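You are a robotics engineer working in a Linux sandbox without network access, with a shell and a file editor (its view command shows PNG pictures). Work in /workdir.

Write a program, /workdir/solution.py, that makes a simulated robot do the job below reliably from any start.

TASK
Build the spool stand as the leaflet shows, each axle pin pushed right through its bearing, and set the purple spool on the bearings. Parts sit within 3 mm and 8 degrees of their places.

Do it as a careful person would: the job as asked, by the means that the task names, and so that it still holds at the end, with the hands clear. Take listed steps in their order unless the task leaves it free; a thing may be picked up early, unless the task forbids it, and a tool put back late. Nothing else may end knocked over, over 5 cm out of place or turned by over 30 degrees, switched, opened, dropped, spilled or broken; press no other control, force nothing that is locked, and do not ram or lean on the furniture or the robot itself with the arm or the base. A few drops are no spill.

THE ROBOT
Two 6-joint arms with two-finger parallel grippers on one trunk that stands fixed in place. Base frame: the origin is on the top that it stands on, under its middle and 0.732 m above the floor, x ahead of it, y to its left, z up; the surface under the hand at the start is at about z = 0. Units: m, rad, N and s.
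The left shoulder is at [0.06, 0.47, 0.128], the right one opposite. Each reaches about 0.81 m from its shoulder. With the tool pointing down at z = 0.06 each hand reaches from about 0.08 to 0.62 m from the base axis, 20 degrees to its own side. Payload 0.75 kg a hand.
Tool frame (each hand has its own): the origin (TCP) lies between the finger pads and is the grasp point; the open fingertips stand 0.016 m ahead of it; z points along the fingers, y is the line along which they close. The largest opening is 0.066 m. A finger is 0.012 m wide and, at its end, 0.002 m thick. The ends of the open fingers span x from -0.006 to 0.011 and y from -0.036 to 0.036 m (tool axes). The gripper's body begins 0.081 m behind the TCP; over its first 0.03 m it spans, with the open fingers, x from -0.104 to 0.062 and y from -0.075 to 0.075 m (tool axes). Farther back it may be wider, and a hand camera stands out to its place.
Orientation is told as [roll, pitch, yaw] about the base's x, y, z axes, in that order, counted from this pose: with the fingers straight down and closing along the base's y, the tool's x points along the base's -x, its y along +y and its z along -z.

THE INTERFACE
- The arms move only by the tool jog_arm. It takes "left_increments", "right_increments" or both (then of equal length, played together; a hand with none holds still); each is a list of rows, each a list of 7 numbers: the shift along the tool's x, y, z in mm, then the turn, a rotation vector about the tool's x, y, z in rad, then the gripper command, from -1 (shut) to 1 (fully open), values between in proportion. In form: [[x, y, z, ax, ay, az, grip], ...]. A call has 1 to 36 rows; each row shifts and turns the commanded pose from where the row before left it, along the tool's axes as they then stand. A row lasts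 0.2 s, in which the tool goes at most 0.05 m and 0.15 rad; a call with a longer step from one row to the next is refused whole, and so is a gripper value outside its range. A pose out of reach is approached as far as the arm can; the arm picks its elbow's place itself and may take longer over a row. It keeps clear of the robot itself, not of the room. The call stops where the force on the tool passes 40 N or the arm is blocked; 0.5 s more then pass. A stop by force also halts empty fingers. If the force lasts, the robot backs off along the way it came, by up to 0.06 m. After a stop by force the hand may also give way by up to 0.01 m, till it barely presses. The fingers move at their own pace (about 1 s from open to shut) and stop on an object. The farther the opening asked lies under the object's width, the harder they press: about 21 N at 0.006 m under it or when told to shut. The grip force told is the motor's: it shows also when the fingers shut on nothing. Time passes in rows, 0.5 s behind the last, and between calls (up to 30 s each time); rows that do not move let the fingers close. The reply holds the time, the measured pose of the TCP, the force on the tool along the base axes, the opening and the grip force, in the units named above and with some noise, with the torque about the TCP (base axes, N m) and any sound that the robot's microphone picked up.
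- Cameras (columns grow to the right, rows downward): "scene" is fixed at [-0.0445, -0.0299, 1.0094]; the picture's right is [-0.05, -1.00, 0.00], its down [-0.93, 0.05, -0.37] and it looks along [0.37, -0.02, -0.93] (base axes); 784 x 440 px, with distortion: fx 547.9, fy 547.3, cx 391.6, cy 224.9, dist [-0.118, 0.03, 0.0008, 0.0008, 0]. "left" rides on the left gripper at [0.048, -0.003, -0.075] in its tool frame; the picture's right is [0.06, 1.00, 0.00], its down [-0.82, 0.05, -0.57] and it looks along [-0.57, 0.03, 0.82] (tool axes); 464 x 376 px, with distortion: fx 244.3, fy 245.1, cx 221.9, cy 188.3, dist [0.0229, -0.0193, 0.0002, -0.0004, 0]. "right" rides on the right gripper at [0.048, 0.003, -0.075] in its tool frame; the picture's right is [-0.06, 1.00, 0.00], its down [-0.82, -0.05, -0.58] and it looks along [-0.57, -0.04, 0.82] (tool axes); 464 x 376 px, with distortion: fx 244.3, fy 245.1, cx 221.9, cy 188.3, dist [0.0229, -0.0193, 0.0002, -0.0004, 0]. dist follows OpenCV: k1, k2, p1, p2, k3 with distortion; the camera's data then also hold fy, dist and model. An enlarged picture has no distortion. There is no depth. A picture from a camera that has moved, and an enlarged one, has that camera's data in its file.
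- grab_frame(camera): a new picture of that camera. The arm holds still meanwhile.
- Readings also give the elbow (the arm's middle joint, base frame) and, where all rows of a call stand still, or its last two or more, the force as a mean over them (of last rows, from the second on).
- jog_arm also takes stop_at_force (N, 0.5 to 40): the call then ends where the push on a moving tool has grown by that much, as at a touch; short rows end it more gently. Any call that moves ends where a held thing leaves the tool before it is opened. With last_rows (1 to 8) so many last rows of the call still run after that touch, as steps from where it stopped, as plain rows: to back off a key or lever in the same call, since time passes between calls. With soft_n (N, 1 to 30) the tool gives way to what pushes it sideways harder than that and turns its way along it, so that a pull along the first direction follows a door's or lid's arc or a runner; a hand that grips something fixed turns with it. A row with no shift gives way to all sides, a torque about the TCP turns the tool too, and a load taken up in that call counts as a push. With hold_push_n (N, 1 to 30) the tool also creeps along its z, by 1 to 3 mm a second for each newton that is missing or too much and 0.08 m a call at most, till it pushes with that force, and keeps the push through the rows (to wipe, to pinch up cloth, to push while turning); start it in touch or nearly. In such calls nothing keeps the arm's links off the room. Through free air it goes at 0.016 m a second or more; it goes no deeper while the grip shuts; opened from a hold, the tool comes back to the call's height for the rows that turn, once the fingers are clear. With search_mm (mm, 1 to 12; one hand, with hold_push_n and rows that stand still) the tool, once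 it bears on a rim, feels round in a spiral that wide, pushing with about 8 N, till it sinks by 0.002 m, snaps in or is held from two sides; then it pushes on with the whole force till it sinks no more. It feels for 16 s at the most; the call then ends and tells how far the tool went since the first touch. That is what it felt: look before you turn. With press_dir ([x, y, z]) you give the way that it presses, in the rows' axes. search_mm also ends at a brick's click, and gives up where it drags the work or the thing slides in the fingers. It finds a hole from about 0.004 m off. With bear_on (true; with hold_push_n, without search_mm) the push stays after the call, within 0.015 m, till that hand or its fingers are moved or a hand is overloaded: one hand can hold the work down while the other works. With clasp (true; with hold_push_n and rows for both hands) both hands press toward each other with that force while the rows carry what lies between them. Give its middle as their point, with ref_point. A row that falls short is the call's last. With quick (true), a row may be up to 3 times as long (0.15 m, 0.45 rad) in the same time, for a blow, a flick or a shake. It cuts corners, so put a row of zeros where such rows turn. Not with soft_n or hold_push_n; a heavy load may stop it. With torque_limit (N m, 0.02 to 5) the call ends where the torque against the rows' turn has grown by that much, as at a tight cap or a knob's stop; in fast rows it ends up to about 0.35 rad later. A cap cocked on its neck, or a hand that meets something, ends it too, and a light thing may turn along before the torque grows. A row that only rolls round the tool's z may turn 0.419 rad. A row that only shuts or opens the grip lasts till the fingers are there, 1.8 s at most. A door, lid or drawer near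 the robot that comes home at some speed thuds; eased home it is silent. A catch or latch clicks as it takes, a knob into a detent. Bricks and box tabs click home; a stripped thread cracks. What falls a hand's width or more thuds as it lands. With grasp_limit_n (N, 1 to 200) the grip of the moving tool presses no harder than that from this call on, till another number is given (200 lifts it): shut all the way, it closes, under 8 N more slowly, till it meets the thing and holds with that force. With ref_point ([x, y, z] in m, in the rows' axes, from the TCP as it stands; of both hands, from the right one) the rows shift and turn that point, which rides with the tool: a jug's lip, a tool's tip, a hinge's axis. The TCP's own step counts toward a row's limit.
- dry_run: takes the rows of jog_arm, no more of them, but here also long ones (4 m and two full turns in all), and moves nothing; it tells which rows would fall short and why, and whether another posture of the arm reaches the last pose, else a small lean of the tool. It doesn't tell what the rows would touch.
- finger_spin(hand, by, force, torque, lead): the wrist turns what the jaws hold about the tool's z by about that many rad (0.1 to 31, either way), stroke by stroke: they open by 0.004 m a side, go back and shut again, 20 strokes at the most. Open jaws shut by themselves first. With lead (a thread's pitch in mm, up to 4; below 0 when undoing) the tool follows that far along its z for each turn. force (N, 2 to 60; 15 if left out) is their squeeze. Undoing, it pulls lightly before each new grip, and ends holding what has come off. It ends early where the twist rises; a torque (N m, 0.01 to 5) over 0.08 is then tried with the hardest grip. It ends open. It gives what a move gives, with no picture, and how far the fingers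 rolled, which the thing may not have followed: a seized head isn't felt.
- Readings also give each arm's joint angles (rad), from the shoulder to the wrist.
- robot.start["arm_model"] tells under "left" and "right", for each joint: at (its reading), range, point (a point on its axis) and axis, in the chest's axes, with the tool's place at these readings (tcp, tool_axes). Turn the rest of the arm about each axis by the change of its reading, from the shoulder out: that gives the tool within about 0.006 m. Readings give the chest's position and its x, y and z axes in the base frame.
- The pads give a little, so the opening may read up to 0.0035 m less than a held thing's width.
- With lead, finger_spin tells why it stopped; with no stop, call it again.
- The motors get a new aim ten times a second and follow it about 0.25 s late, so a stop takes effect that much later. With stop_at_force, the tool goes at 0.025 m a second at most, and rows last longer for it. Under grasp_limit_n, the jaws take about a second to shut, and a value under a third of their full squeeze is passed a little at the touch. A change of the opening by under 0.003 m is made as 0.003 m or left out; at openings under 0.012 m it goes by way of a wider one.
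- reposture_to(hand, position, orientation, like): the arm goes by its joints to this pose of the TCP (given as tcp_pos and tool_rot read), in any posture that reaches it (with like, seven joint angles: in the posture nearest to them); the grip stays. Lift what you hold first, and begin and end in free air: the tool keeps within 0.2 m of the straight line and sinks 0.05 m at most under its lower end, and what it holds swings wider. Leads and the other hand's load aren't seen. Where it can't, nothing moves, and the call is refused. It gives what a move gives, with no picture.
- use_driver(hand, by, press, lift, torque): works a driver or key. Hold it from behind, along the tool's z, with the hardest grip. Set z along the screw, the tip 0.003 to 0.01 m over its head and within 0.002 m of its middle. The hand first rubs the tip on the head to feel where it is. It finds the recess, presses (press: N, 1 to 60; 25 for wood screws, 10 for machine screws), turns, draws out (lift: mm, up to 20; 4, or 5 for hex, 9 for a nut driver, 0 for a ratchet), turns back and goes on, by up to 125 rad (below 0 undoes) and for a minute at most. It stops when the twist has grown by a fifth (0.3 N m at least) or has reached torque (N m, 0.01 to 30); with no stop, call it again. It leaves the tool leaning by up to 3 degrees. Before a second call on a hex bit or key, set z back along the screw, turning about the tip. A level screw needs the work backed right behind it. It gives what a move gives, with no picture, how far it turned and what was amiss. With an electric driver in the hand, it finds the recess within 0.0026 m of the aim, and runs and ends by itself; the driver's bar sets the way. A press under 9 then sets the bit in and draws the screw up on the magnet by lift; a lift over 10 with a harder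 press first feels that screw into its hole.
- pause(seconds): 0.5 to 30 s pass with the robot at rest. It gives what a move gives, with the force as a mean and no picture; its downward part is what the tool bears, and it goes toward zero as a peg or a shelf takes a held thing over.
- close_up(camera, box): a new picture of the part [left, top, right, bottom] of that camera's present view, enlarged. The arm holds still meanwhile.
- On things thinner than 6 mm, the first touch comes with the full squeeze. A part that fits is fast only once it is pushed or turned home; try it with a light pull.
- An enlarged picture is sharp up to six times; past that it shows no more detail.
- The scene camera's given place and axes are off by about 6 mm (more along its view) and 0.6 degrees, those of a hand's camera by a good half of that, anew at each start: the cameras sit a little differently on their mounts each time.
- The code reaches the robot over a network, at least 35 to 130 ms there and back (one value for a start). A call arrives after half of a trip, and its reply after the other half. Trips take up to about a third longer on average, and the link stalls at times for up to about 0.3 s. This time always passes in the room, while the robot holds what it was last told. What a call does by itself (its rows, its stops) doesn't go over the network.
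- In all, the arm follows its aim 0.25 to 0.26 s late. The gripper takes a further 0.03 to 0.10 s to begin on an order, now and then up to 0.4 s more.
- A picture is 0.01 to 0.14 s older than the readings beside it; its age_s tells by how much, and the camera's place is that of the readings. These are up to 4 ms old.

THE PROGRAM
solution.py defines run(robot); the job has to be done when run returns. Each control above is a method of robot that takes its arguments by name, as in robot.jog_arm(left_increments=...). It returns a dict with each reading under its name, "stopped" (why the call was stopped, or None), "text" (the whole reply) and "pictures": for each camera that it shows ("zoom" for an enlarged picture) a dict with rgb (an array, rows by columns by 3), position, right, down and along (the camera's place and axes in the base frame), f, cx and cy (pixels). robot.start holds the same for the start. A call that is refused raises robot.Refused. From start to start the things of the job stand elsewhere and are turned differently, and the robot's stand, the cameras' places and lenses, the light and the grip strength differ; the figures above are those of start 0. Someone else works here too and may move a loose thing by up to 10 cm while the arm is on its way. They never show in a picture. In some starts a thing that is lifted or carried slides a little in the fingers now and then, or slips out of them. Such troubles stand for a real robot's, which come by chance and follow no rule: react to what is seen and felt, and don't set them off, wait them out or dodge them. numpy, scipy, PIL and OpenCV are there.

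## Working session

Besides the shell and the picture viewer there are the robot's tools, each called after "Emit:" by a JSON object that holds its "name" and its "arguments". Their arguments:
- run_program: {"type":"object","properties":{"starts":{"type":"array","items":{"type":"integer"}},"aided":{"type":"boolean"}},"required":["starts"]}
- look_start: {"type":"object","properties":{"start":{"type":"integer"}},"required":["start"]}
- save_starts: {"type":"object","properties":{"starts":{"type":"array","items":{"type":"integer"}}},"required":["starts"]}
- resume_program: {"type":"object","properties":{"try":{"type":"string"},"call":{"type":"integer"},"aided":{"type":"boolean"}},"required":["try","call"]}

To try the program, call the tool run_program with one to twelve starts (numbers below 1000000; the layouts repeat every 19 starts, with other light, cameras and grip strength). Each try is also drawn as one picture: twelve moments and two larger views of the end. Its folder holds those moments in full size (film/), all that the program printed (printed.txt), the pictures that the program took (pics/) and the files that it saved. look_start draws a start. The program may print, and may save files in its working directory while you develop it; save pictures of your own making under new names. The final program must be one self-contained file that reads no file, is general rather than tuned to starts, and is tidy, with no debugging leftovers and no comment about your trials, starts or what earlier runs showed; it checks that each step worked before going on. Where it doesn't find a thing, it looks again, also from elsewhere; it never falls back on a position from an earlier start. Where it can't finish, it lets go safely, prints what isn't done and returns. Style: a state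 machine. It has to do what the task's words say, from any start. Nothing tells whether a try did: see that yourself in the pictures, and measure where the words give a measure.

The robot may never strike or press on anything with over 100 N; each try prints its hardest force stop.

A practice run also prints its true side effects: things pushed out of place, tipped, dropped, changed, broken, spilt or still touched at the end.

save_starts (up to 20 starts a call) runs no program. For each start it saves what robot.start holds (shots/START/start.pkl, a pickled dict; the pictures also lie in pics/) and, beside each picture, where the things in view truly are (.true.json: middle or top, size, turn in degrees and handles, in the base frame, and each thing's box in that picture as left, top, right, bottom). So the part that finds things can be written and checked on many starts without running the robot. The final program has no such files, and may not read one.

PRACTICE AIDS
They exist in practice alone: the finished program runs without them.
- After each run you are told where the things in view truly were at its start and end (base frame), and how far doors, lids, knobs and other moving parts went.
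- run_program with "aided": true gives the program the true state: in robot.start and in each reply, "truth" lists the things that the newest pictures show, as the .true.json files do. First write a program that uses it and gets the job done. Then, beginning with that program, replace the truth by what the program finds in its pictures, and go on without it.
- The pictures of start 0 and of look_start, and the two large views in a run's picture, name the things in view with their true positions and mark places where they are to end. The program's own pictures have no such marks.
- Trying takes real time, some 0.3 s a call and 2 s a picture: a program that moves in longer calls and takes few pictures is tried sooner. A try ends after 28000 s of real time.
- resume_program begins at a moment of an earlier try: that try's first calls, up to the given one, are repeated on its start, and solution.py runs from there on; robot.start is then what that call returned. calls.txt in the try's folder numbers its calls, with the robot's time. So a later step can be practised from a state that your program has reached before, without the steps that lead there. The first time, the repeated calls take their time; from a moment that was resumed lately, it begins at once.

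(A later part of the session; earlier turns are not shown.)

```bash
cd /workdir; cat dev/src/b_wshapes.py dev/src/c_arm.py
```

```text
# ---------------------------------------------------------------- the things

BOARD_Z = 9.0
FINGERTIP = shift(2.5, 0, 16)

RAIL_Y, RAIL_HALF, SLOT_HALF, RAIL_END, RAIL_TOP = 23.5, 7.97, 3.8, 55.0, 25.7
PLATE_X, PLATE_Y, PLATE_TOP = 62.0, 48.0, 4.19
AXLE_X, AXLE_Z = 36.0, 17.9
WALL_Y = RAIL_Y + RAIL_HALF


def finger(width, side, length=70.0):
    """One finger's wedge, in the frame between the fingertips."""
    return np.array([[x, side * (width / 2 + y), -back] for back in (0, length)
                     for x in (5.04 + 0.188 * back, -5.04 - 0.36 * back) for y in (0.097 * back, 1.68 + 0.444 * back)])


def fingers(width):
    return Shape("dark", [finger(width, 1), finger(width, -1)], lambda p: p[:, 2] > np.where(p[:, 0] > 0, -30, -44))


def hand_solids(width):
    """What of a hand its own camera sees: the fingers and their carriers."""
    return [finger(width, side) for side in (1, -1)] + [
        box([-30, side * (width / 2 + 7), -80], [20, side * (width / 2 + 90), -55]) for side in (1, -1)]


class Stand(Shape):
    """The teal base: origin under its middle, x along the rails."""

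    def __init__(self):
        round_edge = [(1.5 - 1.5 * np.cos(a), z + 1.5 * np.sin(a * way))
                      for z, way in ((1.5, -1), (PLATE_TOP - 1.5, 1)) for a in np.linspace(0, np.pi / 2, 4)]
        solids = [np.array([[sx * (PLATE_X - inset), sy * (PLATE_Y - inset), z]
                            for inset, z in round_edge for sx in (-1, 1) for sy in (-1, 1)])]
        self.lines, self.blocks = [], []
        for rail in (-RAIL_Y, RAIL_Y):
            solids.append(box([-RAIL_END, rail - SLOT_HALF, 2], [RAIL_END, rail + SLOT_HALF, 18.9]))
            for side in (-1, 1):
                out, brim, slot = (rail + side * y for y in (RAIL_HALF, SLOT_HALF + 1.5, SLOT_HALF))
                profile = [(out, PLATE_TOP), (out, RAIL_TOP), (brim, RAIL_TOP), (slot, RAIL_TOP - 1.5)]
                solids.append(np.array([[x, y, z] for x in (-RAIL_END, RAIL_END) for y, z in profile + [(slot, 2)]]))
                self.blocks.append((min(out, slot), max(out, slot)))
                self.lines += [((-RAIL_END, y, z), (RAIL_END, y, z), 40) for y, z in profile]
                self.lines += [((x, out, PLATE_TOP), (x, out, RAIL_TOP), 8) for x in (-RAIL_END, RAIL_END)]
                self.lines += [((x, out, RAIL_TOP), (x, brim, RAIL_TOP), 2) for x in (-RAIL_END, RAIL_END)]
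            self.lines += [((x, rail - RAIL_HALF, PLATE_TOP), (x, rail + RAIL_HALF, PLATE_TOP), 6) for x in (-RAIL_END, RAIL_END)]
        super().__init__("teal", solids)

    def behind_wall(self, points, eye):
        hidden, way = np.zeros(len(points), bool), eye - points
        for low, high in self.blocks:
            ends = (np.array([[-RAIL_END + 0.2, low + 0.2, 0], [RAIL_END - 0.2, high - 0.2, RAIL_TOP - 0.8]])[:, None] - points) / way
            hidden |= np.maximum(ends.min(0).max(1), 0) < ends.max(0).min(1)
        return hidden

    def edges(self, view, pose):
        eye = inv(pose)[:3, 3] + 1e-6
        points = [np.linspace(a, b, 2 * count + 1)[1::2] for a, b, count in self.lines]
        tangents = [np.tile(np.subtract(b, a), (count, 1)) for a, b, count in self.lines]
        for side, x in itertools.product((-1, 1), (-AXLE_X, AXLE_X)):
            if side * eye[1] > WALL_Y + 10:
                points.append(ring(5.13, side * WALL_Y, 20) + [x, 0, AXLE_Z])
                tangents.append(ring(1, 0, 20, np.pi / 2))
        points, tangents = np.vstack(points), unit(np.vstack(tangents))
        pixels = view.project(apply(pose, points))
        way = unit(view.project(apply(pose, points + 0.1 * tangents)) - pixels)
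        keep = ~self.behind_wall(points, eye) & view.at(view.mask(self.placed(pose), -2), pixels)
        inner = points[keep], np.c_[way[:, 1], -way[:, 0]][keep], np.zeros(keep.sum(), bool)
        return tuple(np.concatenate(pair) for pair in zip(self.outline(view, pose), inner))


STAND = Stand()

# A pin's origin is where its shaft leaves the head, and the shaft runs along +y.
HEAD_LENGTH, HEAD_WIDTH, SHAFT_LENGTH = 14.1, 15.0, 16.55
PIN = Shape("yellow", [
    np.vstack([ring((HEAD_WIDTH / 2 - 0.93 * (1 - np.cos(a))) / np.cos(np.pi / 8), y + way * 0.93 * np.sin(a), 8, np.pi / 8)
               for y, way in ((0.93 - HEAD_LENGTH, -1), (-0.93, 1)) for a in np.linspace(0, np.pi / 2, 4)]),
    np.vstack([ring(3.92, -1), ring(3.92, SHAFT_LENGTH - 1.93), ring(2.56, SHAFT_LENGTH)])])

# A bearing's origin is its middle, and its axis is y.
BEARING_RADIUS, BEARING_WIDTH = 11.0, 7.0
BEARING_BODY = np.vstack([ring(BEARING_RADIUS, y) for y in (-BEARING_WIDTH / 2, BEARING_WIDTH / 2)])


# ---------------------------------------------------------------- arms

JOINTS = [0, 1, 3, 4, 5, 6]
OPEN = 66.0
ROW_SHIFT, ROW_TURN, ROW_ROLL = 40.0, 0.135, 0.38
SAG_PER_TORQUE = np.array([0, -3.2, -1.5, -17.0, -8.0, 0]) * 1e-3
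FRICTION = np.array([2.5, 12.0, 7.5, 3.5, 4.5, 4.0]) * 1e-3
FRICTION_PER_TORQUE = np.array([0, 1.2, 0, 0, 0, 0]) * 1e-3
LEAST_STEP = np.array([3.0, 4.0, 4.0, 3.5, 4.0, 4.0]) * 1e-3


class Trouble(Exception):
    """A step did not come off."""


class Chain:
    """The kinematics of one arm."""

    def __init__(self, start, hand):
        model = start["arm_model"][hand]
        chest = np.array(start["chest position"])
        self.zero = np.array(model["at"])[JOINTS]
        self.points = (np.array(model["point"])[JOINTS] + chest) * 1e3
        self.axes = unit(np.array(model["axis"])[JOINTS])
        self.limits = np.array(model["range"])[JOINTS]
        self.tool = pose_of(model["tool_axes"], (np.array(model["tcp"]) + chest) * 1e3)

    def forward(self, q):
        """The tool's pose, its Jacobian and a point on each joint's axis."""
        pose, axes, points = np.eye(4), np.empty((6, 3)), np.empty((6, 3))
        for i in range(6):
            axes[i], points[i] = pose[:3, :3] @ self.axes[i], apply(pose, self.points[i])
            link = turn(*self.axes[i] * (q[i] - self.zero[i]))
            link[:3, 3] = self.points[i] - link[:3, :3] @ self.points[i]
            pose = pose @ link
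        pose = pose @ self.tool
        return pose, np.vstack([np.cross(axes, pose[:3, 3] - points).T, axes.T]), points

    def inverse(self, target, q):
        """Joint angles near q that give the pose, or None."""
        scale = np.array([1e-3, 1e-3, 1e-3, 1, 1, 1])
        for _ in range(40):
            pose, jacobian, _ = self.forward(q)
            error, jacobian = gap(pose, target) * scale, jacobian * scale[:, None]
            if np.abs(error).max() < 1e-5:
                return q
            step = np.linalg.solve(jacobian.T @ jacobian + 1e-6 * np.eye(6), jacobian.T @ error)
            q = q + step * min(1, 0.3 / np.abs(step).max())
        return None

    def allows(self, q, margin=0.04):
        return q is not None and q[2] > 0.3 and bool(
            np.all(q > self.limits[:, 0] + margin) and np.all(q < self.limits[:, 1] - margin))

    def torques(self, q, load=0.0):
        """Roughly what gravity puts on each joint, in N m."""
        pose, jacobian, points = self.forward(q)
        masses = ((2, (points[1] + points[2]) / 2, 1.0), (3, (points[2] + points[3]) / 2, 0.8),
                  (6, apply(pose, [0, 0, -110]), 0.9), (6, pose[:3, 3], load))
        torques = np.zeros(6)
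        for count, centre, mass in masses:
            moments = np.cross(centre - points[:count], [0, 0, -9.81e-3 * mass])
            torques[:count] += (jacobian[3:, :count].T * moments).sum(1)
        return torques


class Drive:
    """Moves one arm so that its readings come to rest where asked, in spite of sag and friction."""

    def __init__(self, robot, hand):
        self.robot, self.hand = robot, hand
        self.chain = Chain(robot.start, hand)
        self.body = Chain(robot.start, hand)
        self.body.tool = self.body.tool @ FINGERTIP
        self.read(robot.start)
        self.command = self.chain.forward(self.q)[0]
        self.opening = OPEN
        self.load = 0.0
        self.learnt = {1: np.zeros(6), -1: np.zeros(6)}
        self.synced = False

    def read(self, reply):
        pose = shift(*np.array(reply[self.hand + "_tcp_pos"]) * 1e3)
        pose[:3, :3] = Rotation.from_euler("xyz", reply[self.hand + "_tool_rot"]).as_matrix() @ DOWN[:3, :3]
        angles = np.array(reply[self.hand + "_joint angles"])[JOINTS]
        exact = self.chain.inverse(pose, angles)
        self.q = angles if exact is None else exact
        self.width = reply[self.hand + "_width"] * 1e3
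        self.force = np.array(reply[self.hand + "_wrist_force"])

    def lead(self, q, ways):
        """How far the command has to lie from q for joints that go the given ways (-1, 0 or 1)."""
        torques = self.chain.torques(q, self.load)
        middle = SAG_PER_TORQUE * torques + (self.learnt[1] + self.learnt[-1]) / 2
        half = FRICTION + FRICTION_PER_TORQUE * np.abs(torques) + (self.learnt[1] - self.learnt[-1]) / 2
        return middle + ways * half

    def rows_to(self, pose, opening):
        twist = to_twist(inv(self.command) @ pose)
        count = int(max(norm(twist[:3]) / 48, norm(twist[3:]) / 0.147)) + 1
        start, rows = self.command, []
        for i in range(1, count + 1):
            command = start @ from_twist(twist * i / count)
            rows.append([*map(float, to_twist(inv(self.command) @ command)), float(opening / OPEN * 2 - 1)])
            self.command = command
        return rows

    def play(self, rows, **options):
        """Sends rows; False where the robot stopped early or fell short."""
        for i in range(0, len(rows), 36):
            reply = self.robot.jog_arm(**{self.hand + "_increments": rows[i:i + 36]}, **options)
            self.read(reply)
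            if reply["stopped"] or "out of reach" in reply["text"]:
                self.command = self.chain.forward(self.q)[0]
                self.synced = False
                return False
        return True

    def follow(self, path, opening=None, free=True, relax=True, **options):
        """Goes through joint angles, one row each. In free air it learns from where it comes to rest."""
        self.opening = self.opening if opening is None else opening
        rows, start, last, ways = [], self.q, self.q, np.zeros(6)
        for q in path:
            moving = np.abs(q - last) > 1e-3
            ways = np.where(moving, np.sign(q - last), ways)
            last = np.where(moving, q, last)
            rows += self.rows_to(self.chain.forward(q + self.lead(q, ways))[0], self.opening)
        if relax:
            rows += self.rows_to(self.command, self.opening)
            rows += self.rows_to(self.chain.forward(path[-1] + self.lead(path[-1], 0))[0], self.opening)
        done = self.play(rows, **options)
        if done and free and not self.synced:
            self.reposture(path[-1])
        elif done and free:
            error = np.clip(path[-1] - self.q, -0.012, 0.012)
            for way in (1, -1):
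                self.learnt[way] += 0.3 * error * (ways == way) * (np.abs(path[-1] - start) > 0.6 * LEAST_STEP)
        return done

    def reposture(self, q):
        """Goes to joint angles by the joints, which also tells the commanded pose anew."""
        pose = self.chain.forward(q + self.lead(q, 0))[0]
        angles = Rotation.from_matrix(pose[:3, :3] @ DOWN[:3, :3].T).as_euler("xyz")
        self.read(self.robot.reposture_to(hand=self.hand, position=(pose[:3, 3] / 1e3).tolist(),
                                          orientation=angles.tolist(), like=np.insert(q, 2, 0).tolist()))
        self.command, self.synced = pose, True

    def grip(self, opening, **options):
        self.opening = opening
        return self.play(self.rows_to(self.command, opening), **options)

    def tip(self, q=None):
        """Where the fingertips truly are, as far as that is known."""
        return self.body.forward(self.q if q is None else q)[0]

    def line(self, target, step=ROW_SHIFT, q=None, margin=0.02):
        """Joint angles that take the fingertips straight to a pose, rolling the way the wrist allows, or None."""
        q_start = self.q if q is None else q
        start = self.tip(q_start)
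        axis = np.cross(start[:3, 2], target[:3, 2])
        swing = unit(axis) * np.arctan2(norm(axis), start[:3, 2] @ target[:3, 2])
        short = heading(inv(turn(*swing) @ start) @ target)
        way = target[:3, 3] - start[:3, 3]
        for roll in (short, short - np.copysign(2 * np.pi, short)):
            count = int(max(norm(way) / step, np.hypot(norm(swing), roll) / ROW_TURN)) + 1
            q, path = q_start, []
            for part in np.arange(1, count + 1) / count:
                pose = turn(*swing * part) @ start @ turn(z=roll * part)
                pose[:3, 3] = start[:3, 3] + way * part
                q = self.body.inverse(pose, q)
                if not self.chain.allows(q, margin):
                    break
                path.append(q)
            else:
                return path
        return None

    def route(self, targets, step=ROW_SHIFT, q=None, margin=0.02):
        path = []
        for target in targets:
            leg = self.line(target, step, path[-1] if path else q, margin)
            if leg is None:
                return None
            path += leg
        return path

    def go(self, *targets, step=ROW_SHIFT, **options):
        path = self.route(targets, step)
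        if path is None:
            raise Trouble(f"the {self.hand} hand cannot reach {targets[-1][:3, 3].round()}")
        return self.follow(path, **options)

    def settle(self, target, slack, point=(0, 0, 0), axes=np.eye(3), tries=6):
        """Nudges till a point that rides with the fingertips is within slack of its place, along the given axes."""
        for _ in range(tries + 1):
            tip = self.tip()
            lever = np.cross(np.eye(3), tip[:3, :3] @ np.array(point, float)).T
            weights = np.block([[axes.T, axes.T @ lever], [np.zeros((3, 3)), np.eye(3)]])
            weights /= np.r_[slack, [rad(1.5)] * 3][:, None]
            error = weights @ gap(tip, target)
            if np.abs(error).max() < 1 or _ == tries or not self.nudge(error, weights):
                return np.abs(error).max() < 1.5

    def nudge(self, error, weights):
        """One small step against a weighted error, by those joints alone that can make it in spite of stiction."""
        jacobian = weights @ self.body.forward(self.q)[1]
        best = (error @ error, None)
        for chosen in itertools.product((False, True), repeat=6):
            chosen, step = np.array(chosen), np.zeros(6)
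            if not chosen.any():
                continue
            step[chosen] = np.linalg.lstsq(jacobian[:, chosen], error, rcond=None)[0]
            step[chosen] = np.sign(step[chosen]) * np.maximum(np.abs(step), LEAST_STEP)[chosen]
            cost = ((error - jacobian @ step) ** 2).sum() + ((jacobian * 0.4 * LEAST_STEP * chosen) ** 2).sum()
            if cost < best[0]:
                best = (cost, step)
        return best[1] is not None and self.follow([self.q + best[1]])
```

```bash
cd /workdir; cat dev/src/d_hand.py dev/p_com.py dev/mk.sh dev/rec.py dev/ld.py dev/viz.py
```

```text
# ---------------------------------------------------------------- hands and their cameras

OFFSET_SIGMAS = np.array([0.014, 0.010, 0.010, 0.04, 0.025, 0.04])
STAND_REACHES = [10, 7, 5, 3, 3, 2, 1.2, 1.0]


class Look:
    """Pictures from one place, with the true poses of camera and fingertips and what of the hand hides the view."""

    def __init__(self, hand, views):
        self.hand, self.views, self.view = hand, views, views[0]
        q = hand.chain.inverse(self.view.pose @ inv(hand.mount), hand.q)
        self.q = hand.q if q is None else q
        self.blockers = [apply(hand.tip_in_camera, solid) for solid in hand_solids(hand.width)]

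    @property
    def camera(self):
        return self.hand.tip(self.q) @ inv(self.hand.tip_in_camera)

    def find(self, shape, pose, sigmas, reaches, sweep=0, hidden_by=()):
        """Fits a shape that is expected at a pose of the world; the fit's place is the pose found there."""
        to_camera = inv(self.camera)
        expected = to_camera @ pose
        blockers = self.blockers + [apply(to_camera, solid) for solid in hidden_by]
        first = slide(self.view, shape, expected, sweep, blockers) if sweep else expected
        fit = track(self.views, shape, first, sigmas, reaches, blockers, expected)
        fit.place = self.camera @ fit.pose
        return fit


class Hand(Drive):
    """An arm with its camera. It learns how far its joints are from their readings by looking at the stand."""

    def __init__(self, robot, hand):
        super().__init__(robot, hand)
        self.side = 1 if hand == "left" else -1
        self.mount = inv(self.chain.forward(self.q)[0]) @ View(robot.start["pictures"][hand]).pose
        self.tip_in_camera = inv(self.mount) @ FINGERTIP
        self.state = np.zeros(9)
        self.covariance = np.diag(np.r_[OFFSET_SIGMAS, 1, 1, 1] ** 2)

    @property
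    def stand(self):
        x, y, angle = self.state[6:]
        return shift(x, y, BOARD_Z) @ turn(z=angle)

    def expect_stand(self, pose, distance, angle):
        """Takes the stand to be at a pose, give or take that much."""
        self.state[6:] = pose[0, 3], pose[1, 3], heading(pose)
        self.covariance[6:], self.covariance[:, 6:] = 0, 0
        self.covariance[6:, 6:] = np.diag(np.square([distance, distance, angle]))

    def learn(self, look, fit):
        """One Kalman step on the joints' offsets and the stand's place."""
        def seen(state):
            self.state, self.body.zero = state, self.chain.zero - state[:6]
            return to_twist(inv(fit.pose) @ inv(look.camera) @ self.stand)

        prior = self.state
        lever = np.eye(6)
        lever[:3, 3:] = np.cross(np.eye(3), -apply(inv(fit.pose), self.tip_in_camera[:3, 3])).T
        noise = fit.covariance + lever @ np.diag(np.square([0.7] * 3 + [rad(0.3)] * 3)) @ lever.T
        state = prior
        for _ in range(2):
            miss = seen(state)
            jacobian = np.transpose([(seen(state + step) - miss) / 1e-4 for step in np.eye(9) * 1e-4])
            gain = self.covariance @ jacobian.T @ inv(jacobian @ self.covariance @ jacobian.T + noise)
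            state = prior - gain @ (miss + jacobian @ (prior - state))
        seen(state)
        self.covariance = (np.eye(9) - gain @ jacobian) @ self.covariance
        fit.place = look.camera @ fit.pose

    def camera(self):
        return self.tip() @ inv(self.tip_in_camera)

    def picture(self):
        return View(self.robot.grab_frame(camera=self.hand)["pictures"][self.hand])

    def enlarged(self, points, margin):
        """An enlarged picture of some points of the world, with a margin in mm round them."""
        whole = View(self.robot.start["pictures"][self.hand])
        points = apply(inv(self.camera()), points)
        pixels, size = whole.project(points), np.array([whole.width, whole.height])
        room = margin * whole.focal[0] / points[:, 2].mean()
        low, high = np.maximum(pixels.min(0) - room, 0), np.minimum(pixels.max(0) + room, size)
        half = size / 2 * np.clip(((high - low) / size).max(), 1 / 6, 1)
        middle = np.clip((low + high) / 2, half, size - half)
        frame = np.rint(np.r_[middle - half, middle + half]).astype(int).tolist()
        return View(self.robot.close_up(camera=self.hand, box=frame)["pictures"]["zoom"])

    def look(self, points=None, margin=10, whole=True):
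        views = [self.picture()] if whole else []
        if points is not None:
            views.append(self.enlarged(points, margin))
        return Look(self, views)

    def find_fingers(self, look):
        """Measures where the fingertips are in the camera's frame."""
        shape, expected = fingers(self.width), inv(self.mount) @ FINGERTIP
        fit = track(look.views, shape, slide(look.view, shape, expected, 12), [6, 6, 6, 0.01, 0.01, 0.01],
                    [5, 4, 3, 2.1, 1, 1], expected=expected)
        if fit.support > 0.85:
            self.tip_in_camera = fit.pose
        return fit

def tw(T): return (to_twist(T)*[1,1,1,57.3,57.3,57.3]).round(1)
def truth(robot,*names):
    r=robot.grab_frame(camera='scene')
    return [(t['name'][:3],[round(c*1e3) for c in t['centre']],t['yaw'],t['tilt']) for t in r['truth'] if t['name'] in names and abs(t['centre'][1])<.095]
def run(robot):
    robot=Rec(robot)
    try: main(robot)
    finally: robot.save()
def post(side,lean): return turn(x=-side*rad(lean))@turn(z=side*np.pi/2)@DOWN
def see(h,sweep=0,hid=(),sig=None,pts=None,quiet=False):
    lk=h.look(pts)
    f=lk.find(STAND,h.stand,[15,15,8,.06,.06,.08] if sweep else [3,3,2,.015,.015,.03],STAND_REACHES if sweep else STAND_REACHES[3:],sweep,hid)
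    if f.support>.7: h.learn(lk,f)
    if not quiet: print(h.hand,'stand',round(f.support,2),f.count,tw(f.place),(h.state[:6]*1e3).round(0))
    return lk,f
def save(robot,name,**kw):
    for h in kw.values():
        if isinstance(h,Drive): h.robot=None
    _pk.dump({k:(v.__dict__ if isinstance(v,Drive) else v) for k,v in kw.items()} | {'x':0},open('/dev/null','wb')) if 0 else None
    d={k:({a:(b.__dict__ if isinstance(b,Chain) else b) for a,b in v.__dict__.items()} if isinstance(v,Drive) else v) for k,v in kw.items()}
    d['start']=robot.start
    _pk.dump(d,open(name+'.pkl','wb'));print('checkpoint',name,'call',robot.n)
    for h in kw.values():
        if isinstance(h,Drive): h.robot=robot
def restore(robot,f):
    d=_pk.load(open(f,'rb'));robot.start=d.pop('start')
    for k,v in d.items():
        if isinstance(v,dict) and 'chain' in v:
            h=Hand.__new__(Hand);h.__dict__.update(v);h.robot=robot
            for c in('chain','body'): o=Chain.__new__(Chain);o.__dict__.update(v[c]);setattr(h,c,o)
            d[k]=h
    return d
def bearing(robot,h,B,i,x,y):
    P=B@shift(69,146+48*i,11)
    h.go(P@shift(0,0,45)@DOWN,P@shift(0,0,22)@DOWN,opening=24)
    T=P@shift(0,0,3)@DOWN;h.go(T,step=8);h.settle(T,[1.5,.8,1]);h.grip(0)
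    tipb=inv(h.tip())@P
    h.go(P@shift(0,0,25)@DOWN,step=10,free=False);print('width',h.width)
    def at(z): return h.stand@shift(x,y,z)@DOWN@shift(0,0,-3)
    h.go(P@shift(0,-20,45)@DOWN,at(55),at(43));lk,f=see(h,0,[apply(h.tip()@tipb,BEARING_BODY)],quiet=True)
    def at(z): return f.place@shift(x,y,z)@DOWN@shift(0,0,-3)
    h.go(at(38.5));ok=h.settle(at(38.5),[1.5,.5,1],point=[0,0,14])
    h.go(at(25),step=4,free=False);h.grip(20);h.go(at(50));print('width',h.width)
LEAN=20
def pingrip(): return shift(0,-8,-3)@turn(x=rad(LEAN))@turn(z=-np.pi/2)@DOWN
def pickpin(robot,h,B,i):
    P=B@shift(-44-1.2,134+52*i,7.5)@turn(z=-np.pi/2)
    T=P@pingrip();h.go(shift(0,0,50)@h.tip(),shift(0,0,50)@T,shift(0,0,22)@T,opening=32)
    lk=h.look(apply(P,np.vstack(PIN.solids)),8,whole=False);f=lk.find(PIN,P,[3,3,1,.01,.01,.05],[4,3,2,1,1],8);print('pin',round(f.support,2),tw(inv(P)@f.place))
    P=f.place;T=P@pingrip();h.go(T,step=8);h.settle(T,[1,1,.8]);h.grip(0);held=inv(h.tip())@P
    h.go(shift(0,0,30)@T,step=10,free=False);print('width',h.width)
    return held
def pinlook(h,held,sweep=0):
    P=h.tip()@held;lk=h.look(apply(P,np.vstack(PIN.solids)),6)
    fp=lk.find(PIN,P,[1,3,2,.08,.03,.02],[3,2,1,1],hidden_by=STAND.placed(h.stand)[1:] if 0 else ())
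    h.expect_stand(h.stand,4,.05)
    fs=lk.find(STAND,h.stand,[6,6,2,.015,.015,.05],STAND_REACHES[1:],20,PIN.placed(fp.place))
    if fs.support>.7: h.learn(lk,fs)
    fp.place=lk.camera@fp.pose
    held2=inv(h.tip_in_camera)@fp.pose
    print('  look: pin',round(fp.support,2),fp.count,'in hand',tw(pingrip()@held2),'stand',round(fs.support,2),fs.count,tw(fs.place),'pin in stand',tw(inv(fs.place)@fp.place@turn(z=np.pi*(h.side>0))))
    return held2,fs.place
#!/bin/bash
# mk.sh probe.py : sources + recorder + probe -> solution.py
cd /workdir; cat $(ls dev/src/*.py | grep -v "${2:-NONE}") dev/rec.py $1 > solution.py; python3 -m py_compile solution.py

# ======== dev recorder
import pickle as _pk, time as _tm
np.set_printoptions(precision=2,suppress=True,linewidth=170)
class Rec:
    def __init__(s,robot):
        s._r=robot;s.start=robot.start;s.Refused=robot.Refused;s.log=[];s.n=0;s.last=robot.start
    def __getattr__(s,k):
        f=getattr(s._r,k)
        def g(**kw):
            r=f(**kw);s.n+=1
            d={a:b for a,b in r.items() if a!='pictures'}
            d['pictures']={c:{a:b for a,b in p.items() if a!='rgb'} for c,p in r.get('pictures',{}).items()}
            s.log.append((s.n,k,kw,d));s.last=r
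            return r
        return g
    def save(s):
        _pk.dump((dict(s.start,pictures={c:{a:b for a,b in p.items() if a!='rgb'} for c,p in s.start['pictures'].items()}),s.log),open('rec.pkl','wb'))
import pickle,glob,os,sys,numpy as np
from PIL import Image
np.set_printoptions(precision=2,suppress=True,linewidth=170)
def rundir(r,s=None):
    return sorted(glob.glob(f'/workdir/runs/{int(r):03d}_start{"*" if s is None else s}'))[0]
def load(r,s=None):
    d=rundir(r,s);st,log=pickle.load(open(d+'/rec.pkl','rb'))
    fs=[f for f in sorted(glob.glob(d+'/pics/*.png'),key=lambda f:int(os.path.basename(f).split('_')[0])) if not os.path.basename(f).startswith('000')]
    pics=[];last=st
    n=sum(len(e[3]['pictures']) for e in log);fs=fs[len(fs)-n:]
    for e in log:
        if 't' in e[3]: last=e[3]
        for c,p in e[3]['pictures'].items():
            p['file']=fs[len(pics)];p['call']=e[0];p['camera']=e[2].get('camera');p['last']=last;p['truth']=e[3].get('truth');p['zoom']=c=='zoom';pics.append(p)
    return st,log,pics
def rgb(p):
    p['rgb']=np.asarray(Image.open(p['file']).convert('RGB'));return p
def sheet(ims,out,cols=4,w=None,labels=None):
    from PIL import ImageDraw
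    ims=[Image.fromarray(i) for i in ims]
    if w: ims=[im.resize((w,int(im.height*w/im.width)),Image.LANCZOS) for im in ims]
    cw=max(i.width for i in ims);ch=max(i.height for i in ims)
    W=Image.new('RGB',(cw*cols,ch*((len(ims)+cols-1)//cols)))
    for i,im in enumerate(ims):
        if labels: ImageDraw.Draw(im).text((3,3),str(labels[i]),fill=(255,0,0))
        W.paste(im,((i%cols)*cw,(i//cols)*ch))
    W.save(out)
def source(*names):
    g={}
    for f in sorted(glob.glob('/workdir/dev/src/*.py')):
        if not names or os.path.basename(f)[0] in names: exec(compile(open(f).read(),f,'exec'),g)
    return g
if __name__=='__main__':
    # ld.py run start cols width idx...
    st,log,P=load(sys.argv[1],sys.argv[2]);ii=[int(a) for a in sys.argv[5:]] or range(len(P))
    sheet([rgb(P[i])['rgb'] for i in ii],'/tmp/a.png',int(sys.argv[3]),int(sys.argv[4]) or None,[f"{i} c{P[i]['call']} {P[i]['camera']}" for i in ii])
import cv2,numpy as np
def overlay(v,fit,apply,sc=1):
    im=cv2.resize(v.rgb,None,fx=sc,fy=sc,interpolation=cv2.INTER_CUBIC).copy()
    for fit in (fit if isinstance(fit,list) else [fit]):
      for f in getattr(fit,'found',[]):
        if f[0] is not v: continue
        px=v.project(apply(fit.pose,f[1]));m=((px-f[4])*f[2]).sum(1)
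        for u,mm,c in zip(px,m,f[5]):
            cv2.circle(im,tuple(((u+.5)*sc-.5).round().astype(int).tolist()),1,(255,0,0) if abs(mm)<f[7] and c>.05 else (0,0,255),-1)
    return im
def toolpose(g,r,h):
    pose = g['shift'](*np.array(r[h + "_tcp_pos"]) * 1e3)
    pose[:3, :3] = g['Rotation'].from_euler("xyz", r[h + "_tool_rot"]).as_matrix() @ g['DOWN'][:3, :3];return pose
```

View /tmp/a.png

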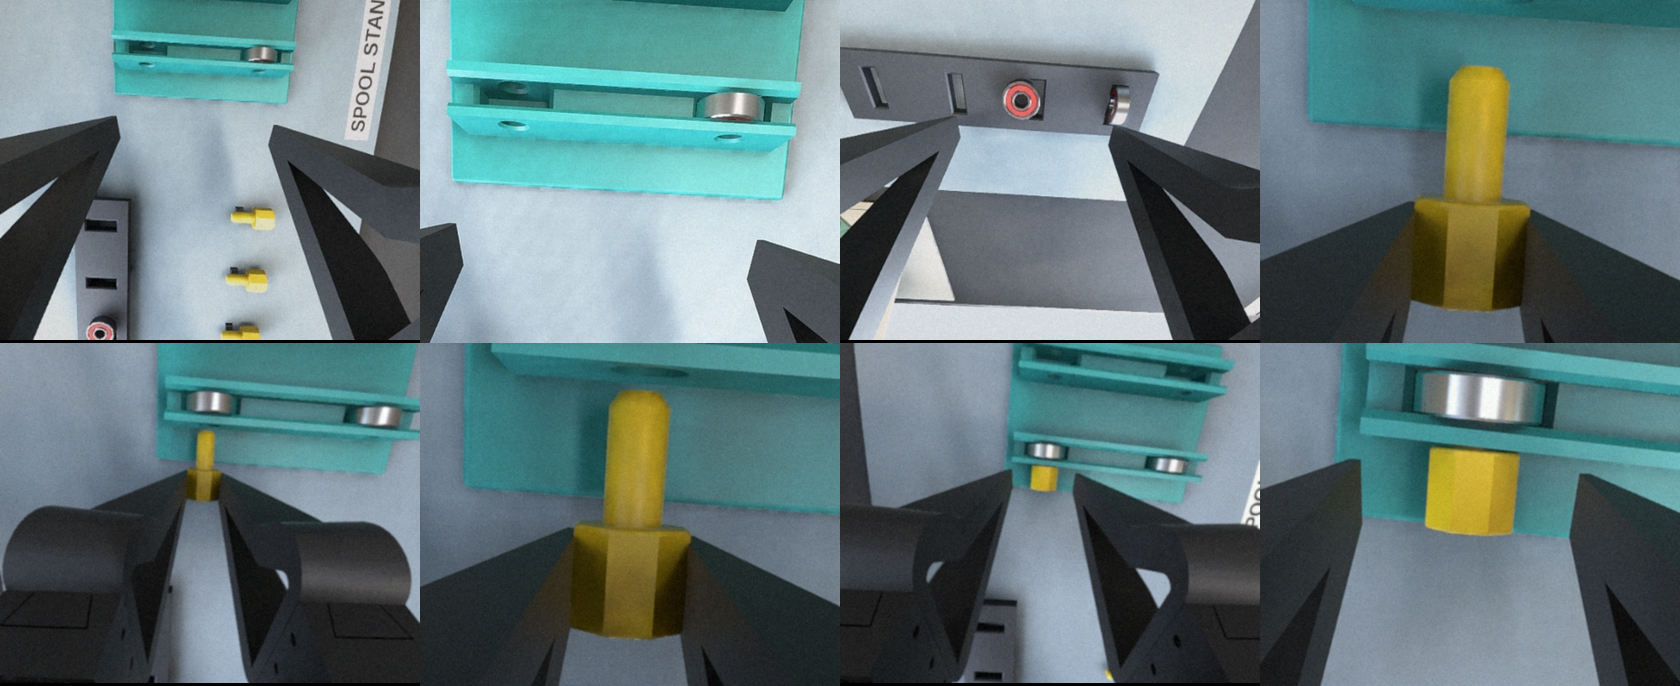

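View /tmp/b.png

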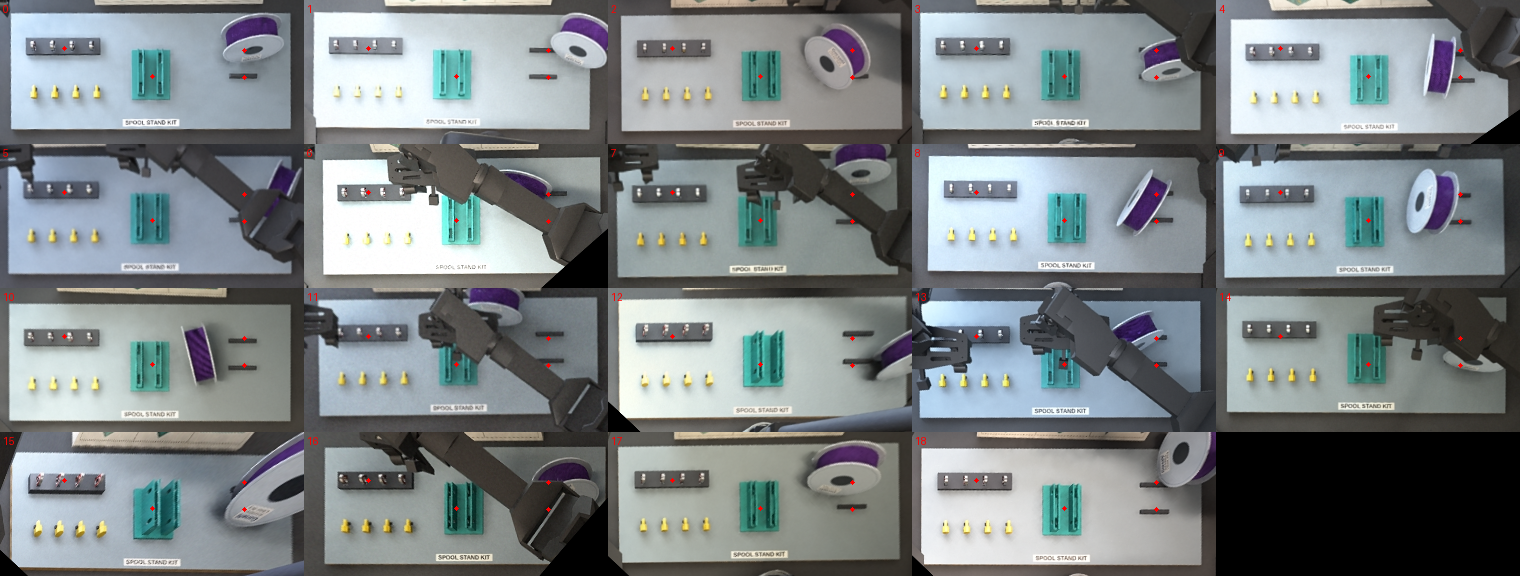

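View /workdir/start0/pics/000_scene.png

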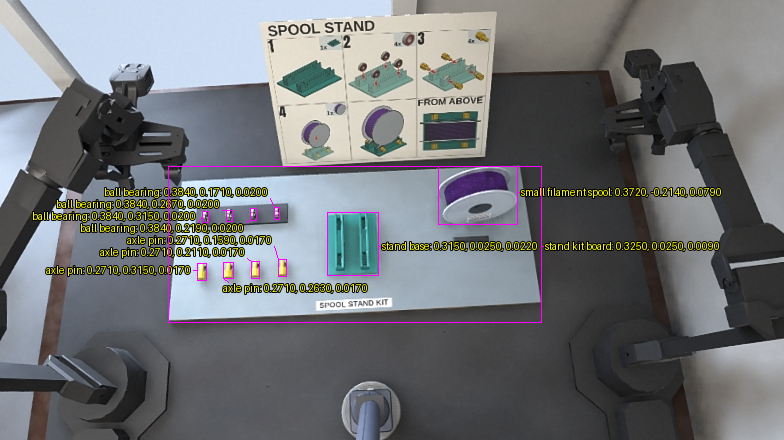

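```bash
cd /workdir; cat dev/shapefit.py; cat dev/p_t4.py; cat /tmp/x.py; cat shots/0/pics/000_scene.true.json | head -c 1500; ls runs/012_start5 runs/009_start0
```

```text
import sys,time,json;sys.path.insert(0,'dev')
from ld import *
from viz import *
G=source('a','b','c');globals().update(G)
from scipy.optimize import least_squares
def pic(f):
    f=glob.glob(f)[0][:-4];p=json.load(open(f+'.json'));p['rgb']=np.asarray(Image.open(f+'.png').convert('RGB'));return View(p)
def sdist(v,solids,E):
    d=[]
    for c in solids:
        px=v.project(c);h=px[cv2.convexHull(px.astype('f4'),returnPoints=False)[:,0]];w=np.roll(h,-1,0)-h;k=norm(w,axis=1)>1e-3;h=h[k];w=unit(w[k]);n=np.c_[w[:,1],-w[:,0]]
        d.append((E@n.T-(h*n).sum(1)).max(1))
    return np.min(d,0)
def shapefit(make,g,free,S,rounds=4,reach=(1.5,1,1),sig=(10,10,10,.1,.1,.1),psig=.5):
    g0=dict(g)
    for it in range(rounds):
        fs=[]
        for s in S:
            f=track([s[0]],make(g),s[1],sig,reach,s[3] if len(s)>3 else (),expected=s[2]);s[1]=f.pose;fs.append(f)
        def res(x):
            sh=make({**g,**dict(zip(free,x))});out=[]
            for i,(s,f) in enumerate(zip(S,fs)):
                T=s[1]@from_twist(x[len(free)+6*i:][:6]*[1,1,1,.01,.01,.01])
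                out.append(sdist(s[0],sh.placed(T),f.found[0][4])*f.found[0][5]);out.append(to_twist(inv(s[2])@T)/sig)
            return np.r_[np.concatenate(out),(x[:len(free)]-[g0[k] for k in free])*psig]
        r=least_squares(res,np.r_[[g[k] for k in free],np.zeros(6*len(S))],loss='cauchy',f_scale=.5,max_nfev=12,diff_step=None)
        g={**g,**dict(zip(free,r.x))}
        for i,s in enumerate(S): s[1]=s[1]@from_twist(r.x[len(free)+6*i:][:6]*[1,1,1,.01,.01,.01])
        print({k:round(float(v),2) for k,v in g.items()},round(np.median(np.abs(r.fun)),3),[round(f.support,2) for f in fs])
    return g,fs
if __name__=='__main__':
    def make(g):
        R=lambda af:af/2/np.cos(np.pi/8)
        head=np.vstack([ring(R(g['af']-2*g['r']*(1-np.cos(a))),y+s*g['r']*np.sin(a),8,np.pi/8) for y,s in((-g['hl']+g['r'],-1),(-g['r'],1)) for a in np.linspace(0,np.pi/2,4)])
        shaft=np.vstack([ring(g['sr'],-1),ring(g['sr'],g['sl']-g['tl']),ring(g['tr'],g['sl'])])
        return Shape('yellow',[head,shaft])
    g=dict(af=15,r=.4,hl=15,sr=3.85,sl=16,tl=2,tr=2.5)
    S=[]
    for f,ys in(('runs/003_start0/pics/054_*.png',[159,211,263,315]),('runs/005_start0/pics/014_*.png',[159,211,263,315]),('runs/005_start0/pics/021_*.png',[159,211,263,315])):
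        v=pic(f);C=v.pose.copy();C[:3,:3]=turn(*rad([1.5,-2.3,-3.4]))[:3,:3]@C[:3,:3]
        b=max(v.blobs('yellow',500),key=len);c=v.on_level([b.mean(0)],C,16.5)[0]
        T=inv(C)@shift(*c)@turn(z=-np.pi/2)@shift(0,3,0)
        f=track([v],make(g),T,[5,5,5,.03,.03,.05],[4,3,2,1]);S.append([v,f.pose,f.pose])
    g,fs=shapefit(make,g,['r','hl','sr','sl','tl','tr'],S,sig=(5,5,5,.02,.02,.05))
    sheet([overlay(s[0],f,apply) for s,f in zip(S,fs)],'/tmp/a.png',3)
    for f in fs: print(f.spread*[1,1,1,57,57,57],f.swell)
def main(robot):
    B=shift(*np.array([t for t in robot.start['truth'] if t['name']=='stand base'][0]['centre'])*1e3);B[2,3]=9
    L=Hand(robot,'left');R=Hand(robot,'right')
    for a,pos in((R,[300,-350,260]),(L,[300,300,200])):
        a.reposture(a.chain.inverse(shift(*pos)@DOWN,a.q));a.expect_stand(B,.5,.003)
    for h in(L,R):
        s=h.side
        h.go(B@shift(0,s*75,200)@post(s,25),B@shift(0,s*75,75)@post(s,25));lk=h.look();f=h.find_fingers(lk)
        see(h,35)
        h.go(B@shift(20,s*45,45)@post(s,30));see(h,20)
        h.go(B@shift(20,s*20,120)@DOWN);see(h,20)
        h.go(B@shift(0,s*75,200)@DOWN,B@shift(0,s*250,200)@DOWN)
    out=[]
    # left camera looks at right hand
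    L.go(B@shift(0,230,190)@turn(x=-rad(85))@turn(z=np.pi/2)@DOWN@turn(y=0)) if 0 else None
    L.go(shift(300,190,150)@turn(x=-rad(50))@turn(z=-np.pi/2)@DOWN)
    for yaw,w in((0,30),(-np.pi/2,30),(-np.pi/2,66),(np.pi,66)):
        R.go(shift(300,-60,90)@turn(z=yaw)@DOWN,opening=w);lk=L.look();out.append((lk.camera,R.tip()))
    R.go(shift(300,-60,220)@DOWN,shift(300,-300,220)@DOWN)
    L.go(shift(280,130,130)@turn(y=rad(40))@turn(z=np.pi)@DOWN) if 0 else None
    L.go(shift(260,130,150)@turn(z=rad(-150))@turn(y=-rad(35))@DOWN);lk=L.look();out.append((lk.camera,None))
    L.go(shift(300,300,200)@DOWN)
    def spool():
        r=robot.grab_frame(camera='scene');t=[t for t in r['truth'] if 'spool' in t['name'] and 'small' in t['name']]
        print(t and (t[0]['centre'],t[0]['yaw'],t[0]['tilt']))
    t=[t for t in robot.start['truth'] if t['name']=='small filament spool'][0]
    P=shift(*np.array(t['centre'])*1e3)@turn(z=rad(t['yaw']-90))
    for d,lean in(((0,70,120),0),((30,-50,130),0),((30,0,100),0),((0,0,90),20)):
        R.go(P@shift(*d)@turn(y=rad(lean))@DOWN);lk=R.look();out.append((lk.camera,P))
    T=P@shift(0,0,45)@DOWN;R.go(P@shift(0,0,85)@DOWN);R.go(T,step=10);R.grip(0);print(R.width);R.load=.3
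    R.go(shift(0,0,25)@T,step=8,free=False);print(R.width,tw(inv(shift(0,0,25)@T)@R.tip()));spool()
    Q=B@shift(70,-180,70+45)@DOWN
    R.go(shift(0,0,25)@Q);print(R.width,tw(inv(shift(0,0,25)@Q)@R.tip()));spool();R.look()
    R.go(shift(0,0,-2)@Q,step=5,free=False);print(tw(inv(Q)@R.tip()),R.force);R.load=0;R.grip(66);spool();R.go(shift(0,0,45)@Q,step=10);spool()
    robot.pause(seconds=10);spool()
    R.go(B@shift(20,-235,170)@DOWN);lk=R.look();out.append((lk.camera,None))
    _pk.dump(out,open('cams.pkl','wb'))
import sys,json;sys.path.insert(0,'dev')
from ld import *
G=source('a','b','c');globals().update(G)
st,log,P=load(9,0);ims=[rgb(p)['rgb'] for p in P[-2:]]+[rgb(P[24])['rgb']]
st,log,P=load(10,5);ims+=[rgb(P[i])['rgb'] for i in(11,12,13)]
st,log,P=load(11,5);ims+=[rgb(p)['rgb'] for p in P[-2:]]
sheet(ims,'/tmp/a.png',4,420)
BX=dict(zip(range(19),[(315,25),(215,25),(265,-25),(215,25),(215,-25),(315,-25),(265,-25),(315,25),(215,-25),(265,-25),(265,25),(365,-25),(215,-25),(365,-25),(315,25),(265,-25),(365,25),(215,25),(215,25)]))
ims=[]
for S in range(19):
    st=pickle.load(open(f'shots/{S}/start.pkl','rb'));v=View(st['pictures']['scene']);print(S,v.pose[:3,3].round(0),round(v.focal[0]),end='; ')
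    y,x=np.meshgrid(np.arange(380,-380,-2.5),np.arange(190,-170,-2.5));pts=np.c_[x.ravel()+BX[S][0],y.ravel()+BX[S][1],np.full(x.size,12)]
    im=cv2.remap(v.rgb,v.project(apply(inv(v.pose),pts)).reshape(*x.shape,2).astype('f4'),None,cv2.INTER_LINEAR)
    for a,b in((-3,-230),(64,-230),(0,0),(69,218)): cv2.circle(im,(int((380-b)/2.5),int((190-a)/2.5)),2,(255,0,0),-1)
    ims.append(im)
sheet(ims,'/tmp/b.png',5,labels=range(19))
{"time_s": 0.0, "things": [{"name": "ball bearing", "centre": [0.384, 0.315, 0.02], "size": [0.022, 0.022, 0.007], "yaw": 0.0, "tilt": 90, "foot_top_z": [0.008, 0.032], "box": [202, 211, 208, 222]}, {"name": "axle pin", "centre": [0.271, 0.315, 0.017], "size": [0.015, 0.015, 0.031], "yaw": -90.0, "tilt": 90, "foot_top_z": [0.009, 0.024], "box": [197, 263, 206, 280]}, {"name": "ball bearing", "centre": [0.384, 0.267, 0.02], "size": [0.022, 0.022, 0.007], "yaw": 0.0, "tilt": 90, "foot_top_z": [0.008, 0.032], "box": [226, 210, 232, 221]}, {"name": "axle pin", "centre": [0.271, 0.263, 0.017], "size": [0.015, 0.015, 0.031], "yaw": -90.0, "tilt": 90, "foot_top_z": [0.009, 0.024], "box": [223, 262, 233, 278]}, {"name": "ball bearing", "centre": [0.384, 0.219, 0.02], "size": [0.022, 0.022, 0.007], "yaw": 0.0, "tilt": 90, "foot_top_z": [0.008, 0.032], "box": [250, 208, 256, 220]}, {"name": "axle pin", "centre": [0.271, 0.211, 0.017], "size": [0.015, 0.015, 0.031], "yaw": -90.0, "tilt": 90, "foot_top_z": [0.009, 0.024], "box": [251, 261, 259, 278]}, {"name": "ball bearing", "centre": [0.384, 0.171, 0.02], "size": [0.022, 0.022, 0.007], "yaw": 0.0, "tilt": 90, "foot_top_z": [0.008, 0.032], "box": [274, 207, 279, 219]}, {"name": "axle pin", "centre": [0.271, 0.159, 0.017], "size": [0.015, 0.015, 0.031], "yaw": -90.0, "tilt": 90, "foot_top_z": [0.009, 0.024],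 "box": [278, 259, 286, 276]}, {"name": "small filament spool", "centre": [0.372, -0.214, 0.079], "size": [0.05, 0.14, 0.14], "yaw":runs/009_start0:
calls.txt
film
film.png
pics
printed.txt
rec.pkl
solution.py

runs/012_start5:
calls.txt
cams.pkl
film
film.png
pics
printed.txt
rec.pkl
solution.py
```

```bash
cd /workdir; cat dev/p_t1.py | head -80; python3 dev/ld.py 12 5 4 420 12 13 14 15 16 19 22 23
```

```text
def tw(T): return (to_twist(T)*[1,1,1,57.3,57.3,57.3]).round(1)
def truth(robot,name):
    r=robot.grab_frame(camera='scene')
    return [(t['centre'],t['yaw'],t['tilt']) for t in r['truth'] if t['name']==name]
def run(robot):
    robot=Rec(robot)
    try: main(robot)
    finally: robot.save()
def post(side,lean): return turn(x=-side*rad(lean))@turn(z=side*np.pi/2)@DOWN
def see(h,sweep=0,hid=(),sig=None,pts=None):
    lk=h.look(pts)
    f=lk.find(STAND,h.stand,[15,15,8,.06,.06,.08] if sweep else [3,3,2,.015,.015,.03],STAND_REACHES if sweep else STAND_REACHES[3:],sweep,hid)
    if f.support>.7: h.learn(lk,f)
    print(h.hand,'stand',round(f.support,2),f.count,tw(f.place),(h.state[:6]*1e3).round(0))
    return lk,f
def main(robot):
    B=shift(*np.array([t for t in robot.start['truth'] if t['name']=='stand base'][0]['centre'])*1e3);B[2,3]=9
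    L=Hand(robot,'left');R=Hand(robot,'right')
    for a,pos in((R,[300,-350,260]),(L,[300,300,200])):
        a.reposture(a.chain.inverse(shift(*pos)@DOWN,a.q));a.expect_stand(B,.5,.003)
    h=L
    h.go(B@shift(0,75,75)@post(1,25));lk=h.look();f=h.find_fingers(lk);print('fingers',f.support,tw(inv(FINGERTIP)@h.mount@f.pose))
    see(h,35)
    h.go(B@shift(40,20,70)@turn(y=-.2)@DOWN);see(h,20)
    for i,(x,y) in enumerate(((36,-23.5),(-36,-23.5),(36,23.5),(-36,23.5))):
        P=B@shift(69,146+48*i,11)
        h.go(P@shift(0,-[40,50,30,45][i],[25,25,20,35][i])@DOWN,opening=66 if i%2 else 24);lk=h.look(apply(P,BEARING_BODY),8)
        h.go(P@shift(0,0,22)@DOWN,opening=24)
        T=P@shift(0,0,3)@DOWN;h.go(T,step=8);h.settle(T,[1.5,.8,1]);h.grip(0);print('width',h.width,tw(inv(T)@h.tip()))
        tipb=inv(h.tip())@P
        h.go(P@shift(0,0,25)@DOWN,step=10,free=False);print('width',h.width)
        lean=[15,0,10,0][i]
        def at(z): return h.stand@shift(x,y,z)@turn(y=-rad(lean))@DOWN@shift(0,0,-3)
        h.go(P@shift(0,-20,45)@DOWN,at(55),at(43));lk,f=see(h,0,[apply(h.tip()@tipb,BEARING_BODY)],pts=apply(h.tip()@tipb,BEARING_BODY))
        def at(z): return f.place@shift(x,y,z)@turn(y=-rad(lean))@DOWN@shift(0,0,-3)
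        h.go(at(38.5));ok=h.settle(at(38.5),[1.5,.5,1],point=[0,0,14]);print(ok,tw(inv(at(38.5))@h.tip()))
        zz=25+5*np.sin(rad(lean))
        h.go(at(zz),step=4,free=False);print('down',tw(inv(at(zz))@h.tip()),h.force,h.width)
        h.grip(20);h.go(at(50));lk,f=see(h,0,pts=apply(h.stand@shift(x,y,18),BEARING_BODY))
        print(truth(robot,'ball bearing'))
    h.go(B@shift(0,75,60)@post(1,25),opening=66);see(h,0,pts=apply(B,STAND.solids[0]))
    h.go(B@shift(0,75,100)@post(1,25),shift(300,300,200)@DOWN)
```

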